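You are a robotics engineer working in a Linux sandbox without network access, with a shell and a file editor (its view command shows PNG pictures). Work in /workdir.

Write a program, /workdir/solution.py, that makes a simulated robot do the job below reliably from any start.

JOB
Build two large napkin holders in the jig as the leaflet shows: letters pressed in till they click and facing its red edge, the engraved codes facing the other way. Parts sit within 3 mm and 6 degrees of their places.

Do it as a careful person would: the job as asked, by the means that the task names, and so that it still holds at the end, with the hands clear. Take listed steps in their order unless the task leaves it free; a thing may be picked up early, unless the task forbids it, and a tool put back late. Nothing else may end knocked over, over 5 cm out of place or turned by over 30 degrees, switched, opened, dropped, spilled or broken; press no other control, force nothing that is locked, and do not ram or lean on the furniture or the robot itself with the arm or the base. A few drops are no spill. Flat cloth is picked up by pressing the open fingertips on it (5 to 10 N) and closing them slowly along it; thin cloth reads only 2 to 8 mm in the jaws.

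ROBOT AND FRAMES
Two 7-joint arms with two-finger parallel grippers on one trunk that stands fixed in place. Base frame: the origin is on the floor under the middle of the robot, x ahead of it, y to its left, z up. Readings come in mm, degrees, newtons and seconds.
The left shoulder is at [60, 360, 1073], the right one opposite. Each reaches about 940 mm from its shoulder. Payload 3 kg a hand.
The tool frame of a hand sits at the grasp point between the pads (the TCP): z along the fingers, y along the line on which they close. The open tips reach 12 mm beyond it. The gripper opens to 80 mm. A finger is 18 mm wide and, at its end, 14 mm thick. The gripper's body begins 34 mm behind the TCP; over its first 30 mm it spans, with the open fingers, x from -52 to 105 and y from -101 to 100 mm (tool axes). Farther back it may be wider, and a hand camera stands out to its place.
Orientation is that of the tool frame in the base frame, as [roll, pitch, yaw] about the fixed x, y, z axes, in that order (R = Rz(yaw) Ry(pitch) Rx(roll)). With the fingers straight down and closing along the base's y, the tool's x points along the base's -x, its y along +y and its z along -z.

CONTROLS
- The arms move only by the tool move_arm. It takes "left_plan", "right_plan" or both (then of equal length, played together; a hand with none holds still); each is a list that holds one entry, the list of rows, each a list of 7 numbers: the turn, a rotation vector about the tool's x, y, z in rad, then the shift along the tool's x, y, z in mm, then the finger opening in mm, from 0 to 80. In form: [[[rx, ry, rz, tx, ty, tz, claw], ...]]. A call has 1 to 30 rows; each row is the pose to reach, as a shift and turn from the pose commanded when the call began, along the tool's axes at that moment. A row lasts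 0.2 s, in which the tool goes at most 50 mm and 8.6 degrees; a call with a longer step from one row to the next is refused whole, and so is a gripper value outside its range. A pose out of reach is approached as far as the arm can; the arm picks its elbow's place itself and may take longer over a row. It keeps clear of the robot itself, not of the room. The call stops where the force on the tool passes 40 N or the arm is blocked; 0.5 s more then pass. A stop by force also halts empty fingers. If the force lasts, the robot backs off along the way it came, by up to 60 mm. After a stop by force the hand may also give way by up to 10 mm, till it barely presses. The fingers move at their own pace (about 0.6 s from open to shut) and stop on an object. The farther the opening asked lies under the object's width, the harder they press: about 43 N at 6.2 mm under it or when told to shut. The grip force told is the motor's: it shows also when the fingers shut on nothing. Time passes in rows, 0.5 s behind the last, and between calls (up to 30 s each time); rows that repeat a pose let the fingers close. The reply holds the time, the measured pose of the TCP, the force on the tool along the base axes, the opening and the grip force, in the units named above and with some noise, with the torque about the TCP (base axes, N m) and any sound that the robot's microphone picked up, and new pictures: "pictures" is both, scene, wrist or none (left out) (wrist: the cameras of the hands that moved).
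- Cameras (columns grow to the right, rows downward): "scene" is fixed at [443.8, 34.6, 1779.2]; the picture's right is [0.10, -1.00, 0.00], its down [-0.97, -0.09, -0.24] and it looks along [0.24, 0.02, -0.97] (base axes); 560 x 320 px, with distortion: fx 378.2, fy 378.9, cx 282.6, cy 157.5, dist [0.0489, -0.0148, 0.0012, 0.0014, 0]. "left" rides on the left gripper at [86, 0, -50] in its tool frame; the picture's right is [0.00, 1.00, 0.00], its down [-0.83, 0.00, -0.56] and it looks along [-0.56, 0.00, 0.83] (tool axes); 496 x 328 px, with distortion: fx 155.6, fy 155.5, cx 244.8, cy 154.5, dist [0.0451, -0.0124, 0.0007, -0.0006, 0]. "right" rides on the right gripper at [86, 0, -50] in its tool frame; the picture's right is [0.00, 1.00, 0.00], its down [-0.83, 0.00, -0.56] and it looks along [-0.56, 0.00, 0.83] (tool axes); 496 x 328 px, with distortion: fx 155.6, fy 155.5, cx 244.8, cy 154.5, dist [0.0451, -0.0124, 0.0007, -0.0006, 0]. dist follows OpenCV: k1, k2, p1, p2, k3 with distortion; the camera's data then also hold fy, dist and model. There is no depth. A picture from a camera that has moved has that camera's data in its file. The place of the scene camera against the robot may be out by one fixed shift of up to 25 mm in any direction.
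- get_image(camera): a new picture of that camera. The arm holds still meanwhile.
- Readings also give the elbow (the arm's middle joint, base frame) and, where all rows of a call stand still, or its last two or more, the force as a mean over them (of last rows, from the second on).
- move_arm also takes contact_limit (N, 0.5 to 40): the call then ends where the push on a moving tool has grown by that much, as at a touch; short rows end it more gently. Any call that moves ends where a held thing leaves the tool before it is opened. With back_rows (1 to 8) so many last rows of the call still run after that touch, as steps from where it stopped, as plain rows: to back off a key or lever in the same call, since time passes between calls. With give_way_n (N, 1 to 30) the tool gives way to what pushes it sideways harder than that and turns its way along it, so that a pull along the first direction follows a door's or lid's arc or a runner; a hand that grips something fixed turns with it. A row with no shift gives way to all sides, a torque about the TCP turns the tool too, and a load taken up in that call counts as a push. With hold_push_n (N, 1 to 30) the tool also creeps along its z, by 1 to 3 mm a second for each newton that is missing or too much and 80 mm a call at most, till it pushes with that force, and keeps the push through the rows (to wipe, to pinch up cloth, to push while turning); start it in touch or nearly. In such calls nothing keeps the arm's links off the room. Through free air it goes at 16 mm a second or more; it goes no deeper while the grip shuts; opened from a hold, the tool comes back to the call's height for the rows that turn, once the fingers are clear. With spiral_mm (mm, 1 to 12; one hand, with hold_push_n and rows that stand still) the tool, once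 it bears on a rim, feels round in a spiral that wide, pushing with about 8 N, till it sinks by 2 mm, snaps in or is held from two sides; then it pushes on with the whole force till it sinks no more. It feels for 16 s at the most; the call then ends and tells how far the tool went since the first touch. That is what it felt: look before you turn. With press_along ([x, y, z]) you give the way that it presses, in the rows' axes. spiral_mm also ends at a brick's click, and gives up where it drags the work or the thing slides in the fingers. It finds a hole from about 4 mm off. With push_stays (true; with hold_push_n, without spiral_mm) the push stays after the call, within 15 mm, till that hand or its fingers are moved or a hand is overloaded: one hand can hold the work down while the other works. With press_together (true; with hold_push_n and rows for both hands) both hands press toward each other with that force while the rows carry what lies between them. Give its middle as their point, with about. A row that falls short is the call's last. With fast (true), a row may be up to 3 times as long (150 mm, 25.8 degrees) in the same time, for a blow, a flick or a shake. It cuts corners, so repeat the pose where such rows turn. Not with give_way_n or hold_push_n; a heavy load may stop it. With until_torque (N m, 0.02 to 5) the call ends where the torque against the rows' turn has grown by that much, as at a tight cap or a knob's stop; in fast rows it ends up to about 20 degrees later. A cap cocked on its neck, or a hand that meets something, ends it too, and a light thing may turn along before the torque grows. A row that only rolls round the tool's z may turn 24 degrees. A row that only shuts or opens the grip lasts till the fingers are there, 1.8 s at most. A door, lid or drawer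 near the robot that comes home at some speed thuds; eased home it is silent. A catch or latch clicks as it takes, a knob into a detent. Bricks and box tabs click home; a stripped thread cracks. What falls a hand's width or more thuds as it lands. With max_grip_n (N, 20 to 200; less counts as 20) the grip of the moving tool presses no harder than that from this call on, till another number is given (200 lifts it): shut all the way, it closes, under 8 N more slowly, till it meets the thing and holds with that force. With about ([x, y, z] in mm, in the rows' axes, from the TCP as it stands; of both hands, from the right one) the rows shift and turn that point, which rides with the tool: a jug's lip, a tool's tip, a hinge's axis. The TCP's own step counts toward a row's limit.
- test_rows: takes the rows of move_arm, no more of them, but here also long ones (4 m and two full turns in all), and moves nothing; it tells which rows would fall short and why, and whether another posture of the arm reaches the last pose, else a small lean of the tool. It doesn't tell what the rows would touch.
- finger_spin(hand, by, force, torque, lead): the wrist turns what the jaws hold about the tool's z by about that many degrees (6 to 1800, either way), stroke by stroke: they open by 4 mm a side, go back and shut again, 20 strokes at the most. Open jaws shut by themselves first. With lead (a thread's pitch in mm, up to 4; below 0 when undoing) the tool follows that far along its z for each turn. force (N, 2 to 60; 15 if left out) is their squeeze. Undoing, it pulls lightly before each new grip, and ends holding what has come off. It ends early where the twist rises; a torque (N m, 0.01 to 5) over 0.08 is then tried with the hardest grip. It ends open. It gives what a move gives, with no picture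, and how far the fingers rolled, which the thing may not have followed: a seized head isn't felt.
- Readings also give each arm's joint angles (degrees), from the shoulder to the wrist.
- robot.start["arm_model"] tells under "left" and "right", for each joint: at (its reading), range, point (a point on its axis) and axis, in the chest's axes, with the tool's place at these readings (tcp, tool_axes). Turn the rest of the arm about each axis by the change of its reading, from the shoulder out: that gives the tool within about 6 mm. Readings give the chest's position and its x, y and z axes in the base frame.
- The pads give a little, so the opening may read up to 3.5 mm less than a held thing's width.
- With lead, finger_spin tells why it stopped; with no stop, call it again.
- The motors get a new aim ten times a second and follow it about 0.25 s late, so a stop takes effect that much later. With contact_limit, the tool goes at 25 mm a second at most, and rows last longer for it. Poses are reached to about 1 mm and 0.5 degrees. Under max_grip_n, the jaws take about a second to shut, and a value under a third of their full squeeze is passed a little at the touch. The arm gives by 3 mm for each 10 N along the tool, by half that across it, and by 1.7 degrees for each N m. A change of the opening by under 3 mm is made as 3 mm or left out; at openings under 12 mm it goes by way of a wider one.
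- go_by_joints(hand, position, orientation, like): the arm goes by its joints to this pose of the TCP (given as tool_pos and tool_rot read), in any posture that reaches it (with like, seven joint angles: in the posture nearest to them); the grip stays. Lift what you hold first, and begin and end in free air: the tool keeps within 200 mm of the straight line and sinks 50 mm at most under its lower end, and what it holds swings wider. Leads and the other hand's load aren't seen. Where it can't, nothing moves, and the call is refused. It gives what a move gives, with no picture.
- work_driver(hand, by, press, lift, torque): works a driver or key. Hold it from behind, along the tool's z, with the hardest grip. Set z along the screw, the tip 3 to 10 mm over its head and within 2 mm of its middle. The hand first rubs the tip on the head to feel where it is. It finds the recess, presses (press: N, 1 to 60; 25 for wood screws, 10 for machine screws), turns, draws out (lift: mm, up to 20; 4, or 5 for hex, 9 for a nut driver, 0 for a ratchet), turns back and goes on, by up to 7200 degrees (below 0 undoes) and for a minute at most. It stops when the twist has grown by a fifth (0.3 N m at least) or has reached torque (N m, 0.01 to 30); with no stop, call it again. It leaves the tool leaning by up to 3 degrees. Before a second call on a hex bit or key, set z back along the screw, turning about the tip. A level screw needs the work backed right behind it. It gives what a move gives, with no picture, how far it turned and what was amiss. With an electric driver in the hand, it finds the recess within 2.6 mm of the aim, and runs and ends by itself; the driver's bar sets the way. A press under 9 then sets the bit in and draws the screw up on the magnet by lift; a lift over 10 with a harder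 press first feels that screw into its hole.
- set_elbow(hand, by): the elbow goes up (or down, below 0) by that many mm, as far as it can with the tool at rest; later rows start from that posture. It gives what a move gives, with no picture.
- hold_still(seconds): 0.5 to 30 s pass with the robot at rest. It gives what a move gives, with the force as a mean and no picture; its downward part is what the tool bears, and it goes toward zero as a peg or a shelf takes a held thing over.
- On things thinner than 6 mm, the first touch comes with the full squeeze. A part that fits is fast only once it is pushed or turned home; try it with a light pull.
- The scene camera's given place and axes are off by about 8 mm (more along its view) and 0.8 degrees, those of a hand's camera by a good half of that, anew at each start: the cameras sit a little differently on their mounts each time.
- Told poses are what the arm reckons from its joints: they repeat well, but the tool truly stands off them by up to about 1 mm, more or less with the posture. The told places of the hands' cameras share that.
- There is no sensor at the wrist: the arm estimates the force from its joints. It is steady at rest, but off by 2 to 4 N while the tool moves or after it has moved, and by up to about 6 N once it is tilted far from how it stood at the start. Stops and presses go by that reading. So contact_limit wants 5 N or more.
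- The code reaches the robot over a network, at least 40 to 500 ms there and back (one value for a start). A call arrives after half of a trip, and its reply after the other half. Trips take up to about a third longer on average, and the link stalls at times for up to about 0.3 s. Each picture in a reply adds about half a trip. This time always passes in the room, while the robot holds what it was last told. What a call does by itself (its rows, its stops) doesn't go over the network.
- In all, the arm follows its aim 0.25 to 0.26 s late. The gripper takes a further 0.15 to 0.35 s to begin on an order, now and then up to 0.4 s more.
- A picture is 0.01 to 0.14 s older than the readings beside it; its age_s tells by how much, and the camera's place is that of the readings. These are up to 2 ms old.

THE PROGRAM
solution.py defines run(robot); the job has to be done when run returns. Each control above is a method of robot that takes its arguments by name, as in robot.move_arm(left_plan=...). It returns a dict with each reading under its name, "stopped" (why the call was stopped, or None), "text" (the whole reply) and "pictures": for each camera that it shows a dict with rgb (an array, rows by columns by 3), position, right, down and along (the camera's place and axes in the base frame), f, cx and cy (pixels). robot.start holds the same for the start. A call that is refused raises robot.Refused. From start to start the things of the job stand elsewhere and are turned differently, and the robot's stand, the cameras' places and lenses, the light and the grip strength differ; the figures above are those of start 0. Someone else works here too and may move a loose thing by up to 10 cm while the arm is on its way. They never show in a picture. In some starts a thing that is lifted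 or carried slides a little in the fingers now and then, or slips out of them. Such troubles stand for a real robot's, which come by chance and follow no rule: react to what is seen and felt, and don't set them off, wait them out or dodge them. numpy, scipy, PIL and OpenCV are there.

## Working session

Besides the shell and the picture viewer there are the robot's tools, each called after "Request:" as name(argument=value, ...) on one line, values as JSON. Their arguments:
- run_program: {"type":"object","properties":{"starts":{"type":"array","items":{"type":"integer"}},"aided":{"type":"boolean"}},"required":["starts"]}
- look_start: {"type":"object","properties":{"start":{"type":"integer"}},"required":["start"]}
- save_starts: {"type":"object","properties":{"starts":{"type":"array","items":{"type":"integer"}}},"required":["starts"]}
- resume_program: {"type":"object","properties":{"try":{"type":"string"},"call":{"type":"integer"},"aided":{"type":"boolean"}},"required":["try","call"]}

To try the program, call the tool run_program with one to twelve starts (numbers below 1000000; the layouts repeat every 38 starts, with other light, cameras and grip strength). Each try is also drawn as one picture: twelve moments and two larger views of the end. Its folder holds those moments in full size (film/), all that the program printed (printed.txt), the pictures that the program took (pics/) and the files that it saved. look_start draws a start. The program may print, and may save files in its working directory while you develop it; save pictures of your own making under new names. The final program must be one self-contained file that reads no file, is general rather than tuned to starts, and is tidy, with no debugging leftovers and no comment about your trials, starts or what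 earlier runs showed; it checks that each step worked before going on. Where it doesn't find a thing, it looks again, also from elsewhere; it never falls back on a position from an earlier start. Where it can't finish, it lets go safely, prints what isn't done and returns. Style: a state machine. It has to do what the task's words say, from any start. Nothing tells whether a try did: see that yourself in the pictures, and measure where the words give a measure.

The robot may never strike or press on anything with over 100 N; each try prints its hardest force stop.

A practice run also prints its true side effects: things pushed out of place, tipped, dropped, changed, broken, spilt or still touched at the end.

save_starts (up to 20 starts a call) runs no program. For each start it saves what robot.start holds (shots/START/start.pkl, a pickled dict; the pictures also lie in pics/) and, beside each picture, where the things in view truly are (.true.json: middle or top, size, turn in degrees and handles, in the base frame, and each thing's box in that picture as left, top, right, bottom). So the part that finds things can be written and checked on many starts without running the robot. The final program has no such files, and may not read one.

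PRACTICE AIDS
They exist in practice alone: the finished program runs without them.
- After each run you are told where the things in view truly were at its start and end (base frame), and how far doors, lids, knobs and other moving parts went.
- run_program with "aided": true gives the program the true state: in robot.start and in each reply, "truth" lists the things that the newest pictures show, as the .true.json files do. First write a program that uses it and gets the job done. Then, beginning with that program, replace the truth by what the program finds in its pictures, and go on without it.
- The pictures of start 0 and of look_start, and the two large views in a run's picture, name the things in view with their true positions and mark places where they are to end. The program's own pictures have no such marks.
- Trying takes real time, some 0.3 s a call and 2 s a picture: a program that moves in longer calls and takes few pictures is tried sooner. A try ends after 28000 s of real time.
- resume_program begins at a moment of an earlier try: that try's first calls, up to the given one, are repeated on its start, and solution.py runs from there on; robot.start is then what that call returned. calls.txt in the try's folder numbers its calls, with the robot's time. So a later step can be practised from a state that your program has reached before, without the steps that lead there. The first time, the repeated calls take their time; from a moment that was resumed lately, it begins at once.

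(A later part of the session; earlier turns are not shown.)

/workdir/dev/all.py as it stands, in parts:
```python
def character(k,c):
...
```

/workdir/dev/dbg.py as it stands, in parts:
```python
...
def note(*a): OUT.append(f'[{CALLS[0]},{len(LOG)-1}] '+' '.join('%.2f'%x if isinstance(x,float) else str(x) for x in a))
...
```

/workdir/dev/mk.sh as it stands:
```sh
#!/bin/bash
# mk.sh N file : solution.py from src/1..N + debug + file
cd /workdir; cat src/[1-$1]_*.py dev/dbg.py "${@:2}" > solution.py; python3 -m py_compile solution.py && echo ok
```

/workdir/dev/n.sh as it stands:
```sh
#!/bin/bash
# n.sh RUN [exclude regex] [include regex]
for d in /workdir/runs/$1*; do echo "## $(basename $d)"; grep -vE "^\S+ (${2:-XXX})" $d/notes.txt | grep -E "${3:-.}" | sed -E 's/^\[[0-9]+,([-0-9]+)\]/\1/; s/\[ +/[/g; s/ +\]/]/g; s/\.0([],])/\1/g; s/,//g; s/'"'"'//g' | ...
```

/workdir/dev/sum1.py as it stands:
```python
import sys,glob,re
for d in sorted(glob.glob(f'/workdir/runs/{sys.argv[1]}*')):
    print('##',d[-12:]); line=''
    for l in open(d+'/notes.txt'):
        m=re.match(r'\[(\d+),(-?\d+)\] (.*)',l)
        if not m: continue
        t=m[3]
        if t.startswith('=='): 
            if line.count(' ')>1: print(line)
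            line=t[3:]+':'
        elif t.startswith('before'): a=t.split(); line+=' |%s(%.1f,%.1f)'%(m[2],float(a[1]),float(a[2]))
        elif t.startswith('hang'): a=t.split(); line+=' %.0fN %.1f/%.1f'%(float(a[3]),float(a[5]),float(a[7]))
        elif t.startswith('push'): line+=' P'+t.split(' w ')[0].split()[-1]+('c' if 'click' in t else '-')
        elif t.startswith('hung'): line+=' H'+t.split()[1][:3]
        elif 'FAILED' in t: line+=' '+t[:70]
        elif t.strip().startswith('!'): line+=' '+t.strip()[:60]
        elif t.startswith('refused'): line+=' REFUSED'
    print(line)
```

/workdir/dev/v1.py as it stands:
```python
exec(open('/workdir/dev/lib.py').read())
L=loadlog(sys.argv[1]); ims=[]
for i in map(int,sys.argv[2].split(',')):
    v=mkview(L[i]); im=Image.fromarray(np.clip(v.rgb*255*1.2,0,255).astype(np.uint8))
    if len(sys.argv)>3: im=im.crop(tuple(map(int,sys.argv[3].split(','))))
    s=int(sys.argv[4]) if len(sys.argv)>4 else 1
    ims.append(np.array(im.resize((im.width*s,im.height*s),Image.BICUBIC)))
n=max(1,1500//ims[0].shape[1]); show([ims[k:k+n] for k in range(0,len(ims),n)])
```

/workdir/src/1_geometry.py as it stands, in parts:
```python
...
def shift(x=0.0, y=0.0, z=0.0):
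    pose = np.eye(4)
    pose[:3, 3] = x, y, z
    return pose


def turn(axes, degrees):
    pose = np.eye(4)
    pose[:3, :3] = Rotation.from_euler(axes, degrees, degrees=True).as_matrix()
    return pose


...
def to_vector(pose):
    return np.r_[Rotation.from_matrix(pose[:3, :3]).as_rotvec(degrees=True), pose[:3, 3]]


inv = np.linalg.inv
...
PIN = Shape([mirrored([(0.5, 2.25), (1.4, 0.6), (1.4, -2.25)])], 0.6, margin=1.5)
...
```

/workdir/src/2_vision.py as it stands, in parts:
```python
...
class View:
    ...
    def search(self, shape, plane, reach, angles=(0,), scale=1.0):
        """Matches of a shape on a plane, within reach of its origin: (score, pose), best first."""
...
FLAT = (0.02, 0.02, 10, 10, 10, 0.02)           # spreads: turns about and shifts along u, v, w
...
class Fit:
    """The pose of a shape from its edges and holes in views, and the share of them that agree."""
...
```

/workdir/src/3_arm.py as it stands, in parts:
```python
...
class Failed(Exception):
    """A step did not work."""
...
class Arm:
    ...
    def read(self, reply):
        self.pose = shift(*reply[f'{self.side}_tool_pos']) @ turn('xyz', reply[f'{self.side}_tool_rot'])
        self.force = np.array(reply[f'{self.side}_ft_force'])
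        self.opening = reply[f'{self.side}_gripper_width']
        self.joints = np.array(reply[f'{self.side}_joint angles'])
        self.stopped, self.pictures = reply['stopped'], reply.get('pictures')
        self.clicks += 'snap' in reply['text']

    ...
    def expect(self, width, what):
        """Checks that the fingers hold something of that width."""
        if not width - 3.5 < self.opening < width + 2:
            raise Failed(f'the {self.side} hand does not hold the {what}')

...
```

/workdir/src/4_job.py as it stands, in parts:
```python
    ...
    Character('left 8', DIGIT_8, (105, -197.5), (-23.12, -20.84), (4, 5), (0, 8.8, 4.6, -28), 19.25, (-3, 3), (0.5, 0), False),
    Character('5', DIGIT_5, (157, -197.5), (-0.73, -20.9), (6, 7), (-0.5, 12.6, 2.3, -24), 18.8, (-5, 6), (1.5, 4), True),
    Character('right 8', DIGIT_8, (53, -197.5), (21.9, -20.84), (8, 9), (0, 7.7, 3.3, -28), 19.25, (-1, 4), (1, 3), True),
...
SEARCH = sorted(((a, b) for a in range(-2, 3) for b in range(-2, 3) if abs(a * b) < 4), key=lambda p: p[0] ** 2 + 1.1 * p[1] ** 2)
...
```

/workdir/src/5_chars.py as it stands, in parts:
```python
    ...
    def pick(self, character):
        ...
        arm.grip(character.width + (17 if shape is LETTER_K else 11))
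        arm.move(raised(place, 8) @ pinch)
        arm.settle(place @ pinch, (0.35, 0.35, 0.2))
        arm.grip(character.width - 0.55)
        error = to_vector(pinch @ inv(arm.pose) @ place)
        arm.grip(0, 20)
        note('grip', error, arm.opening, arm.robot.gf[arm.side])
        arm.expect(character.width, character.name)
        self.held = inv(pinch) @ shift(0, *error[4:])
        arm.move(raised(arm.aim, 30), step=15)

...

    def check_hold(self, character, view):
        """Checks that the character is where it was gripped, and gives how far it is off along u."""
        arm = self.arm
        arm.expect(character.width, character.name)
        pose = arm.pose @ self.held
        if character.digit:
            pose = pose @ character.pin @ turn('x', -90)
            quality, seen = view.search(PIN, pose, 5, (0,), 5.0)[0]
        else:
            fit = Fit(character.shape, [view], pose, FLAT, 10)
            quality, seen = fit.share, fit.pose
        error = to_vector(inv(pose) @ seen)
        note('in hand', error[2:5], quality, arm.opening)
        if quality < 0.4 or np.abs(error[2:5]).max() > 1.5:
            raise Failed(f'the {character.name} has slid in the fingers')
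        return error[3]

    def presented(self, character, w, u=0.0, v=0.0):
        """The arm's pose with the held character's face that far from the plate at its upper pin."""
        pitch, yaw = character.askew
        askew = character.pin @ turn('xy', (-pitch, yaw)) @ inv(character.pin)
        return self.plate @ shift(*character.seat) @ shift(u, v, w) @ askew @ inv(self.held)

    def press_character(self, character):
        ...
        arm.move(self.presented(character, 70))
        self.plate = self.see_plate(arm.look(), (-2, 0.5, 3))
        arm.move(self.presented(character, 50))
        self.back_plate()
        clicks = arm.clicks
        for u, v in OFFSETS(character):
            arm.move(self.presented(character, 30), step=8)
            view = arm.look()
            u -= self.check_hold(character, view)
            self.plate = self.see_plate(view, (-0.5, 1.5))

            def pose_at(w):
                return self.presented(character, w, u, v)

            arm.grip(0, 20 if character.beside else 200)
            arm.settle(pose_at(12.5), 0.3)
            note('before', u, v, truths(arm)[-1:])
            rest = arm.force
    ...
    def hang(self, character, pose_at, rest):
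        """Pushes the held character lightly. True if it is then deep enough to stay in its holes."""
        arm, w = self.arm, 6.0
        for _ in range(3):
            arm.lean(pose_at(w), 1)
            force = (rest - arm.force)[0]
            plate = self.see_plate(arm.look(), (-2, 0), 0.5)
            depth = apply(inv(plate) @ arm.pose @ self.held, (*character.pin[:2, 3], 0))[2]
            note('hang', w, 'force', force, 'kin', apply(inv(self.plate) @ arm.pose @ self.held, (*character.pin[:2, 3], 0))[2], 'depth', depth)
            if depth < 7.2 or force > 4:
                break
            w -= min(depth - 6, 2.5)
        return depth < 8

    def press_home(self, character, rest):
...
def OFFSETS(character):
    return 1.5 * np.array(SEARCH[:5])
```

```bash
cd /workdir && python3 dev/sum1.py 066 | cut -c1-700; W=220 dev/n.sh 066_start27 'plate|settle' | awk '/== 50/,/== r0/' | tail -30; ls runs/066_start27 runs/066_start27/film; cat dev/lib.py
```

```text
## /066_start17
l0: |56(-0.0,0.0) P18c
50: |62(-0.2,0.0) 1N 7.2/8.2 5N 6.0/7.4 |66(0.2,0.6) 3N 6.5/7.5 4N 5.8/7.1 |70(0.2,-0.6) 3N 6.4/7.5 7N 6.1/7.5 |74(0.2,1.2) 5N 6.2/7.0 |77(0.2,-1.2) 7N 7.8/8.4 |80(1.0,0.0) 3N 7.2/7.4 6N 6.6/6.9 |84(-0.6,0.0) 3N 6.9/7.2 |87(0.4,1.8) 6N 7.6/8.5 CHAR FAILED 5 the 5 has slid in the fingers |95(0.0,0.0) 3N 6.6/6.8 H2.5 P15c
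r0: |102(0.0,0.0) 1N 6.5/6.7 |105(0.0,0.6) 3N 6.4/6.6 |108(-0.0,-0.6) 3N 6.7/7.0 |111(0.0,1.2) 1N 6.6/6.8 |114(0.0,-1.2) 6N 8.3/8.9 |117(0.8,0.0) 3N 6.6/6.4 |120(-0.8,0.0) -2N 6.4/7.1 |123(0.0,1.8) 6N 7.7/8.6 |126(0.0,-1.8) 3N 7.4/8.2 6N 6.8/7.5 CHAR FAILED right 8 the right 8 has slid in the fingers |135(0.0,0.0) 1N 6.2/6.5 H2.5 P17c
K0: |142(0.2,0.0) P15c
N0: |148(0.2,0.0) 1N 6.3/6.4 |151(0.1,0.6) 4N 6.8/7.2 |154(0.1,-0.6) 4N 6.3/6.1 |157(0.1,1.2) -0N 5.8/6.1 |160(0.1,-1.2) 4N 7.2/9.2 6N 5.8/9.1 |164(1.2,0.0) 5N 7.2/8.1 |167(-0.5,0.0) 1N 6.2/6.1 |170(0.4,1.8) 5N 7.2/8.9 |173(0.3,-1.8) 4N 7.4/8.7 |176(0.3,0.0) 2N 6.5/6.2 H2.7 P17c
l1: |185(0.0,0.0) P15c
51: |191(-0.2,0.0) 1N 6.3/6.9 |194(-0.2,0.6) 4N 6.7/6.9 |197(-0.2,-0.6) 4N 6.3/6.9 |200(0.0,1.2) 2N 6.7/6.8 |203(0.0,-1.2) 6N 7.5/8.1 CHAR FAILED 5 the 5 has slid in the fingers |211(-0.8,0.0) 6N 8.0/8.3 |214(0.4,1.8) 3N 6.9/7.5 5N 6.4/7.3 |218(0.2,-1.8) 5N 8.2/8.4 |221(0.2,0.0) 2N 7.2/7.4 6N 6.7/7.3 H3.3 P33- CHAR FAILED 5 the 5 did not click
r1: |229(0.0,0.0) 1N 6.3/6.3 |232(0.0,0.6) 2N 6.3/6.5 |235(0.0,-0.6) 1N 6.4/6.5 CHAR FAILED right 8 the right 8 has slid in the fingers |243(0.2,-1.2) 5N 7.3/7.8 |246(1.0,0.0) 3N 6.5/6.8 |249(-0.8,0.0) 2N 6.2/6.3 |252(0.0,1.8) 5N 7.7/8.4 |255(-0.2,-1.8) 4N 8.2/7.5 CHAR FAILED right 8 the right 8 has slid in the fingers |263(0.0,0.0) 2N 6.1/6.4 H2.5 P18c
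K1: |270(0.0,0.0) P15c ! move_arm the right wrist leant on something, up to 8 N
N1: |276(0.0,0.0) 1N 6.7/7.3 4N 5.3/7.5 5N 4.8/7.4 |281(-0.0,0.6) 3N 7.0/7.9 5N 6.3/7.7 |285(-0.0,-0.6) 8N 8.4/10.1 |288(0.1,1.2) 4N 7.0/7.7 |291(0.1,-1.2) 7N 8.6/10.6 |294(0.9,0.0) 4N 7.0/7.7 |297(-0.6,0.0) 3N 7.7/10.3 8N 6.1/10.2 |301(0.2,1.8) 4N 7.1/9.1 |304(0.2,-1.8) 5N 8.2/9.8 |307(0.2,0.0) 3N 7.0/8.6 7N 5.9/7.6 H3.5 P19c
engraved0:
## /066_start27
l0: |56(-0.2,0.0) P14c
50: |62(-0.2,0.0) 2N 6.7/7.4 6N 6.1/7.0 |66(-0.4,0.6) 0N 6.3/7.2 |69(-0.4,-0.6) 4N 6.6/7.4 5N 6.1/7.1 |73(-0.2,1.2) 5N 7.0/7.3 |76(0.2,-1.2) 4N 7.0/7.4 5N 6.9/7.5 |80(1.0,0.0) 5N 7.4/7.3 |83(-0.8,0.0) 3N 6.7/7.3 5N 6.5/7.2 |87(0.2,1.8) 6N 7.5/8.7 |90(0.2,-1.8) 6N 8.3/8.6 |93(0.2,0.0) 3N 7.1/7.3 5N 6.9/7.3 H3.0 P37- CHAR FAILED 5 the 5 did not click
r0: |101(-0.2,0.0) 4N 7.1/7.1 |104(-0.2,0.6) 4N 6.4/7.0 |107(-0.2,-0.6) 4N 6.7/7.0 |110(0.0,1.2) 3N 6.7/7.1 |113(-0.2,-1.2) 5N 8.4/9.8 |116(0.8,0.0) 3N 6.8/7.0 |119(-1.0,0.0) 1N 6.9/6.9 |122(-0.2,1.8) 7N 8.2/8.9 |125(-0.2,-1.8) 5N 8.7/8.7 |128(-0.2,0.0) 1N 6.6/6.0 H2.5 P15c
K0: |135(-0.1,0.0) P15c
N0: |141(-0.1,0.0) 0N 6.4/7.1 |144(-0.0,0.6) 2N 6.5/6.8 |147(-0.0,-0.6) 1N 6.6/6.8 |150(-0.1,1.2) 1N 6.4/6.9 |153(-0.0,-1.2) 4N 7.0/9.0 8N 5.5/9.1 |157(0.9,0.0) 5N 7.8/9.6 |160(-0.7,0.0) 1N 6.7/6.9 |163(0.1,1.8) 4N 7.6/9.6 |166(0.1,-1.8) 4N 7.5/9.7 8N 6.2/9.7 |170(0.1,0.0) 1N 6.6/7.0 H2.7 P19c
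l1: |179(0.0,0.0) P16c
51: |185(0.0,0.0) 4N 7.5/8.2 |188(0.0,0.6) 4N 7.8/8.3 8N 6.6/7.5 |192(0.4,-0.6) 4N 7.4/7.8 6N 7.1/7.7 |196(0.2,1.2) 4N 7.5/7.9 6N 6.8/7.5 |200(0.2,-1.2) 7N 8.6/8.8 |203(1.0,0.0) 3N 7.2/7.6 7N 6.8/7.5 |207(-0.6,0.0) 5N 7.5/7.6 |210(0.2,1.8) 6N 8.5/8.9 |213(0.4,-1.8) 5N 8.4/8.9 |216(0.2,0.0) 4N 7.4/7.7 6N 7.0/7.5 H3.4 P33- CHAR FAILED 5 the 5 did not click
r1: |224(0.0,0.0) 1N 6.8/7.1 |227(0.0,0.6) 0N 7.1/7.0 |230(0.0,-0.6) 2N 7.2/7.0 |233(-0.0,1.2) 3N 7.1/6.9 |236(0.0,-1.2) 6N 8.1/8.6 |239(0.8,0.0) 2N 6.4/7.0 |242(-1.0,0.0) 4N 7.0/6.8 |245(0.0,1.8) 6N 8.8/10.1 |248(0.0,-1.8) 6N 9.0/9.0 |251(-0.2,0.0) -1N 6.1/6.2 H2.5 P13c
K1: |258(-0.2,0.0) P15c
N1: |264(-0.0,0.0) 7N 8.5/11.3 |267(0.0,0.6) 7N 8.4/10.4 |270(0.0,-0.6) 8N 8.5/12.1 |273(0.1,1.2) 4N 7.0/7.6 5N 6.5/8.2 |277(0.1,-1.2) 8N 8.4/11.8 |280(0.8,0.0) 8N 8.8/11.8 |283(-0.7,0.0) 8N 8.3/10.8 |286(0.1,1.8) 4N 7.2/7.5 6N 6.5/7.8 |290(0.1,-1.8) 8N 9.1/11.6 |293(0.1,0.0) 6N 8.2/9.7 |296(-1.1,0.0) 8N 8.8/12.1 |299(1.4,0.0) 7N 8.6/11.4 |302(0.1,-1.2) 8N 8.8/11.3 |305(0.1,1.2) 3N 7.2/7.1 H3.3 P15c
engraved0:
## s/066_start9
l0: |56(0.2,0.0) P16c
50: |62(0.0,0.0) 2N 6.5/7.8 4N 5.3/6.8 |66(0.0,0.6) -0N 6.7/7.9 2N 5.3/6.7 |70(-0.2,-0.6) 3N 6.7/8.2 7N 5.9/7.5 |74(0.2,1.2) 3N 6.6/6.7 |77(0.2,-1.2) 4N 7.8/8.8 |80(1.0,0.0) 5N 7.4/7.9 |83(-0.4,0.0) 3N 7.2/7.6 7N 6.7/7.3 |87(0.4,1.8) 3N 7.2/8.0 5N 6.6/7.7 |91(0.6,-1.8) 5N 7.7/8.6 |94(0.6,0.0) 2N 7.0/7.2 H2.6 P32- CHAR FAILED 5 the 5 did not click
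r0: |101(-0.0,0.0) 3N 6.7/6.7 |104(-0.2,0.6) 4N 6.4/7.4 4N 5.6/7.0 |108(0.0,-0.6) 1N 6.6/6.8 |111(-0.0,1.2) 3N 7.5/8.7 4N 5.5/7.1 |115(0.2,-1.2) 1N 6.2/7.3 2N 5.5/6.8 |119(0.8,0.0) 9N 9.3/9.8 |122(-0.8,0.0) 7N 9.3/9.9 |125(0.0,1.8) 8N 9.3/10.4 |128(0.0,-1.8) 7N 9.6/9.2 |131(-0.0,0.0) 3N 6.7/6.0 H2.7 P16c
K0: |138(0.1,0.0) P15c
N0: |144(0.1,0.0) 1N 6.4/6.8 |147(0.1,0.6) 0N 6.3/6.8 |150(0.1,-0.6) 0N 6.3/7.1 |153(0.1,1.2) 5N 7.4/8.6 |156(0.2,-1.2) 6N 7.9/9.6 |159(1.0,0.0) 1N 6.5/6.6 |162(-0.7,0.0) 2N 6.0/6.9 |165(0.1,1.8) 5N 8.3/9.8 |168(0.2,-1.8) 6N 7.9/9.5 |171(0.2,0.0) 1N 6.7/6.8 H2.6 P19c
l1: |180(-0.2,0.0) P17c
51: |186(-0.2,0.0) 7N 7.5/8.0 |189(-0.2,0.6) 3N 7.5/7.6 5N 6.2/6.7 |193(-0.2,-0.6) 5N 7.6/8.0 |196(-0.2,1.2) 4N 7.2/7.8 |199(-0.2,-1.2) 5N 8.7/9.3 |202(0.6,0.0) 4N 7.6/7.7 |205(-1.0,0.0) 6N 8.4/8.9 |208(-0.2,1.8) 5N 7.1/7.7 |211(-0.2,-1.8) 7N 8.6/8.9 |214(-0.2,0.0) 4N 7.5/7.7 7N 7.0/7.5 H3.3 P33- CHAR FAILED 5 the 5 did not click
r1: |222(-0.4,0.0) 1N 6.4/6.2 |225(-0.4,0.6) 3N 6.2/6.4 |228(-0.2,-0.6) 6N 7.2/7.9 |231(-0.2,1.2) 2N 6.7/7.0 |234(-0.2,-1.2) 4N 8.1/9.2 7N 6.5/7.6 CHAR FAILED right 8 the right 8 has slid in the fingers ! move_arm heard: thud | stopped in row 5 (right hand): the  MOVE FAILED target [ 560.   -165.74  920.   -180.    -70.     -0.  ] a FAILED the right arm did not get to its pose (stopped in row 5 (right 
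71 hang 4.56 force 5.00 kin 6.12 depth 7.10
72 in hand [-0. 0.2 0.2] 0.90 17.60
73 before -0.20 1.20 [( five [723 102 786] -86 91)]
74 hang 6.00 force 4.70 kin 6.97 depth 7.27
75 in hand [0. -0.2 -1.] 0.89 17.60
76 before 0.20 -1.20 [( five [721 101 784] -83 85)]
77 hang 6.00 force 3.50 kin 6.98 depth 7.39
78 hang 4.61 force 5.20 kin 6.86 depth 7.53
79 in hand [0. -0.2 -1.] 0.90 17.60
80 before 1.00 0 [( five [722 99 785] -83 87)]
81 hang 6.00 force 4.60 kin 7.38 depth 7.33
82 in hand [0. 0. -1.] 0.89 17.60
83 before -0.80 0 [( five [721 100 785] -83 88)]
84 hang 6.00 force 3.10 kin 6.66 depth 7.30
85 hang 4.70 force 5.30 kin 6.45 depth 7.21
86 in hand [0. -0.2 -1.] 0.90 17.60
87 before 0.20 1.80 [( five [721 100 786] -83 87)]
88 hang 6.00 force 6.40 kin 7.48 depth 8.71
89 in hand [0. -0.2 -1.] 0.90 17.60
90 before 0.20 -1.80 [( five [721 101 783] -84 86)]
91 hang 6.00 force 6.20 kin 8.30 depth 8.60
92 in hand [0. -0.2 -1.] 0.89 17.60
93 before 0.20 0.00 [( five [721 100 785] -83 86)]
94 hang 6.00 force 2.80 kin 7.10 depth 7.26
95 hang 4.74 force 4.80 kin 6.90 depth 7.28
95 hung 3.00 23.80
95 push 0 0 1 1 3 5 8 11 14 17 21 24 27 29 32 37 w -18.50 
95 CHAR FAILED 5 the 5 did not click
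96 end [(eight [730 123 785] -90 90)]
96 == r0
runs/066_start27:
calls.txt
check.pkl
film
film.png
log.pkl
notes.txt
pics
printed.txt
solution.py

runs/066_start27/film:
00_0s.png
01_74s.png
02_157s.png
03_242s.png
04_472s.png
05_723s.png
06_990s.png
07_1365s.png
08_1868s.png
09_2182s.png
10_2551s.png
11_2842s.png
import glob,pickle,json,sys
from PIL import Image, ImageDraw
exec(''.join(open(f).read() for f in sorted(glob.glob('/workdir/src/[1-9]_*.py'))))
np.set_printoptions(precision=2,suppress=True,linewidth=170)
def overlay(view,items,s=3,box_=None,gain=1.3):
    im=Image.fromarray(np.clip(view.rgb*255*gain*(0.75+.25*view.free[...,None]),0,255).astype(np.uint8)); im=im.resize((im.width*s,im.height*s),Image.BICUBIC); d=ImageDraw.Draw(im); allp=[]
    for shape,pose in items:
        for p in view.project(apply(pose,np.vstack([shape.points,shape.holes]))):
            x,y=(p+.5)*s; d.ellipse([x-1,y-1,x+.5,y+.5],fill=(0,255,255))
            if p[0]>-500: allp.append((x,y))
    if box_ is True and allp:
        a=np.array(allp); lo=np.maximum(a.min(0)-20*s,0); hi=np.minimum(a.max(0)+20*s,im.size); im=im.crop((*lo.astype(int),*hi.astype(int)))
    return np.array(im)
def show(rows,f='/workdir/v/a.png'):
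    R=[]
    for r in rows:
        H=max(i.shape[0] for i in r); R.append(np.hstack([np.pad(i,((0,H-i.shape[0]),(0,2),(0,0))) for i in r]))
    W=max(i.shape[1] for i in R); Image.fromarray(np.vstack([np.pad(i,((0,2),(0,W-i.shape[1]),(0,0))) for i in R])).save(f)
def desc(p): return np.r_[p[:3,3],Rotation.from_matrix(p[:3,:3]).as_euler('xyz',degrees=True)]
def loadlog(run):
    d=glob.glob(f'/workdir/runs/{run}*')[0]; return pickle.load(open(d+'/log.pkl','rb'))
def mkview(l,mount=None): return View(l['cam'],l.get('told',camera_pose(l['cam'])),l['mount'] if mount is None else mount,l['pose'],l['w'])
def flat(view,plane,half,s,gain=1.4,step=10,pts=None):
    im,_=view.flatten(view.rgb,plane,half,s); im=Image.fromarray(np.clip(im*255*gain,0,255).astype(np.uint8)); d=ImageDraw.Draw(im); cx,cy=im.width//2,im.height//2
    if step:
        for u in range(-int(half[0])//step*step,int(half[0])+1,step):
            for v in range(-int(half[1])//step*step,int(half[1])+1,step):
                r=1.5 if u==0 or v==0 else .6; d.ellipse([cx+u*s-r,cy-v*s-r,cx+u*s+r,cy-v*s+r],fill=(0,255,255))
            if u%(2*step)==0: d.text((cx+u*s,2),str(u),fill=(255,255,0))
        for v in range(-int(half[1])//step*step,int(half[1])+1,step):
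            if v%(2*step)==0: d.text((2,cy-v*s),str(v),fill=(255,255,0))
    if pts is not None:
        for p in pts: d.ellipse([cx+p[0]*s-.8,cy-p[1]*s-.8,cx+p[0]*s+.8,cy-p[1]*s+.8],fill=(255,0,255))
    return np.array(im)
```

```bash
cd /workdir && grep -nE "hung|hang" runs/066_start27/notes.txt | sed -n '1,40p' | grep -B1 hung | head; grep -E "^\[[0-9]+,9[3-6]\]" runs/066_start27/notes.txt | cut -c1-200; head -c 600 runs/066_start27/calls.txt; echo; python3 dev/v1.py 066_start27 62,63,93,94,95,96 150,130,350,260 2
```

```text
125:[456,95] hang 4.74 force 4.80 kin 6.90 depth 7.28
126:[457,95] hung 3.00 23.80
--
191:[620,129] hang 6.00 force 0.80 kin 6.58 depth 5.97
192:[621,129] hung 2.50 23.80
--
268:[817,171] hang 6.00 force 0.70 kin 6.63 depth 7.00
269:[818,171] hung 2.70 43.30
[451,93] before 0.20 0.00 [(' five', [721.0, 100.0, 785.0], -83.0, 86)]
[454,94] plate [ 0.42 -0.13  0.08  0.33  1.46 -0.09] 4 0.63
[454,94] hang 6.00 force 2.80 kin 7.10 depth 7.26
[456,95] plate [ 0.43 -0.11  0.07  0.23  1.44 -0.3 ] 3 0.62
[456,95] hang 4.74 force 4.80 kin 6.90 depth 7.28
[457,95] hung 3.00 23.80
[473,95] push 0 0 1 1 3 5 8 11 14 17 21 24 27 29 32 37 w -18.50  
[475,95] CHAR FAILED 5 the 5 did not click
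[480,96] end [('eight', [730.0, 123.0, 785.0], -90.0, 90)]
[483,96] == r0
1 1.4 s move_arm
2 5.3 s go_by_joints
3 7.2 s move_arm
4 8.4 s move_arm
5 9.6 s move_arm
6 13.6 s go_by_joints
7 15.4 s move_arm
8 16.6 s move_arm
9 19.3 s move_arm
10 20.2 s move_arm
11 21.8 s move_arm
12 22.9 s move_arm
13 23.7 s move_arm
14 25.2 s move_arm
15 26.0 s move_arm
16 27.5 s move_arm
17 28.3 s move_arm
18 30.1 s move_arm
19 30.9 s move_arm
20 33.4 s move_arm
21 34.3 s move_arm
22 37.4 s move_arm
23 38.2 s move_arm
24 40.7 s move_arm
25 41.5 s move_arm
26 43.2 s move_arm
27 44.0 s move_arm
28 46.6 s move_arm
29 47.4 s move_arm
30 49.7 s move_arm
31 50.5 s move_arm
32 51.9 s move_ar
```

View /workdir/v/a.png

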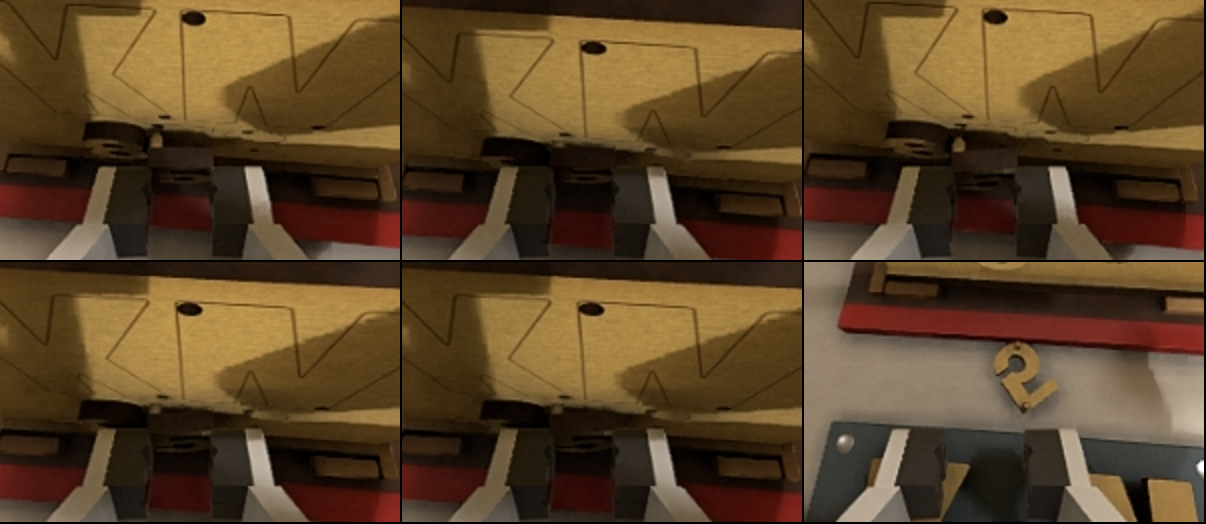

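```bash
cd /workdir && python3 - <<'E'
import glob,re
for d in sorted(glob.glob('runs/066*')):
    fresh=False; last=None; out=[]
    for l in open(d+'/notes.txt'):
        t=l.split('] ',1)[1].strip() if '] ' in l else ''
        if t.startswith('=='): name=t[3:]
        if t.startswith('grip'): fresh=True; g=t
        if t.startswith('in hand'):
            last=re.sub(r'\s+',' ',t[8:])
            if fresh: out.append(f'{name} fresh {last}'); fresh=False
        if t.startswith('hung') and name[0]=='5': out.append(f'   {name} released {last}')
    print(d); print('\n'.join(out))
E
```

```text
runs/066_start17
l0 fresh [ 0. 0. -0.4] 0.89 17.80
50 fresh [ 0. 0.2 -0.4] 0.89 17.80
50 fresh [ 0. 0. -0.2] 0.87 17.80
   50 released [ 0. 0. -0.2] 0.87 17.80
r0 fresh [-0. -0. -0.2] 0.88 17.80
r0 fresh [-0. -0. -0.2] 0.89 17.80
K0 fresh [-0.08 -0.19 -0.32] 0.85 25.60
N0 fresh [-0.4 -0.16 -0.72] 0.85 37.40
l1 fresh [-0. 0. -0.2] 0.89 17.80
51 fresh [ 0. 0.2 -0.4] 0.86 17.60
51 fresh [-0. 0. -0.2] 0.89 17.80
   51 released [-0. -0.2 -1.4] 0.88 17.80
r1 fresh [ 0. 0. -0.2] 0.89 17.80
r1 fresh [-0. -0.2 0. ] 0.89 17.90
r1 fresh [-0. -0. -0.] 0.89 17.80
K1 fresh [ 0.37 -0.02 -0.26] 0.75 25.60
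N1 fresh [-0.16 -0.01 -0.56] 0.80 37.40
runs/066_start27
l0 fresh [-0. 0.2 0.2] 0.90 17.90
50 fresh [0. 0.2 0.2] 0.89 17.60
   50 released [ 0. -0.2 -1. ] 0.89 17.60
r0 fresh [-0. 0.2 0.4] 0.91 17.90
K0 fresh [ 0.28 0.07 -0.44] 0.80 25.40
N0 fresh [-0.28 0.06 -0.22] 0.88 37.10
l1 fresh [-0. -0. 0.2] 0.87 17.60
51 fresh [-0. -0. 0.2] 0.87 17.60
   51 released [ 0. -0.2 -0.8] 0.87 17.60
r1 fresh [-0. -0. 0.4] 0.87 17.90
K1 fresh [ 0.79 0.18 -0.05] 0.71 25.40
N1 fresh [-0.1 0.04 -0.03] 0.64 37.10
runs/066_start9
l0 fresh [ 0. -0.2 -0.4] 0.89 17.70
50 fresh [ 0. -0. -0.4] 0.87 17.70
   50 released [ 0. -0.6 -1.2] 0.90 17.70
r0 fresh [-0. 0. 0.4] 0.88 17.70
K0 fresh [ 0.6 -0.06 -0.5 ] 0.85 25.70
N0 fresh [-0.15 -0.08 -0.44] 0.90 37.20
l1 fresh [-0. 0.2 -0.2] 0.90 17.70
51 fresh [ 0. 0.2 -0.6] 0.90 17.70
   51 released [-0. 0.2 -0.8] 0.90 17.70
r1 fresh [ 0. 0.4 -0.4] 0.91 17.70
```

```bash
cd /workdir && python3 - <<'E'
import re
p='src/5_chars.py'; s=open(p).read()
s=s.replace('''        self.held = inv(pinch) @ shift(0, *error[4:])
''','''        self.held = self.gripped = inv(pinch) @ shift(0, *error[4:])
''')
a=s.index('    def check_hold'); b=s.index('    def presented')
s=s[:a]+'''    def check_hold(self, character, view):
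        """Checks that the character is still near where it was gripped, and notes where it is."""
        arm = self.arm
        arm.expect(character.width, character.name)
        pose = arm.pose @ self.gripped
        if character.digit:
            pin = pose @ character.pin @ turn('x', -90)
            quality, seen = view.search(PIN, pin, 5, (0,), 5.0)[0]
            seen = seen @ inv(pin) @ pose
        else:
            fit = Fit(character.shape, [view], pose, FLAT, 10)
            quality, seen = fit.share, fit.pose
        error = to_vector(inv(pose) @ seen)
        note('in hand', error[2:], quality, arm.opening)
        if quality < 0.4 or np.abs(error[2:]).max() > 1.3:
            raise Failed(f'the {character.name} has slid in the fingers')
        self.held = self.gripped @ shift(error[3], 0, error[5])

'''+s[b:]
s=s.replace("            u -= self.check_hold(character, view)\n","            self.check_hold(character, view)\n")
s=s.replace("        return depth < 8\n","        return depth < (7.8 if character.digit else 8)\n")
s=s.replace("    return 1.5 * np.array(SEARCH[:5])","    return (0, 0.3), (0, 1.4), (0, -0.8), (1.2, 0.3), (-1.2, 0.3)")
open(p,'w').write(s)
p='src/4_job.py'; s=open(p).read()
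s=s.replace("(-0.5, 12.6, 2.3, -24), 18.8, (-5, 6), (1.5, 4)","(-0.5, 12.6, 1.9, -24), 18.8, (-5, 6), (1.5, 3.5)")
open(p,'w').write(s)
E
dev/mk.sh 5 dev/all.py
```

```text
ok
```

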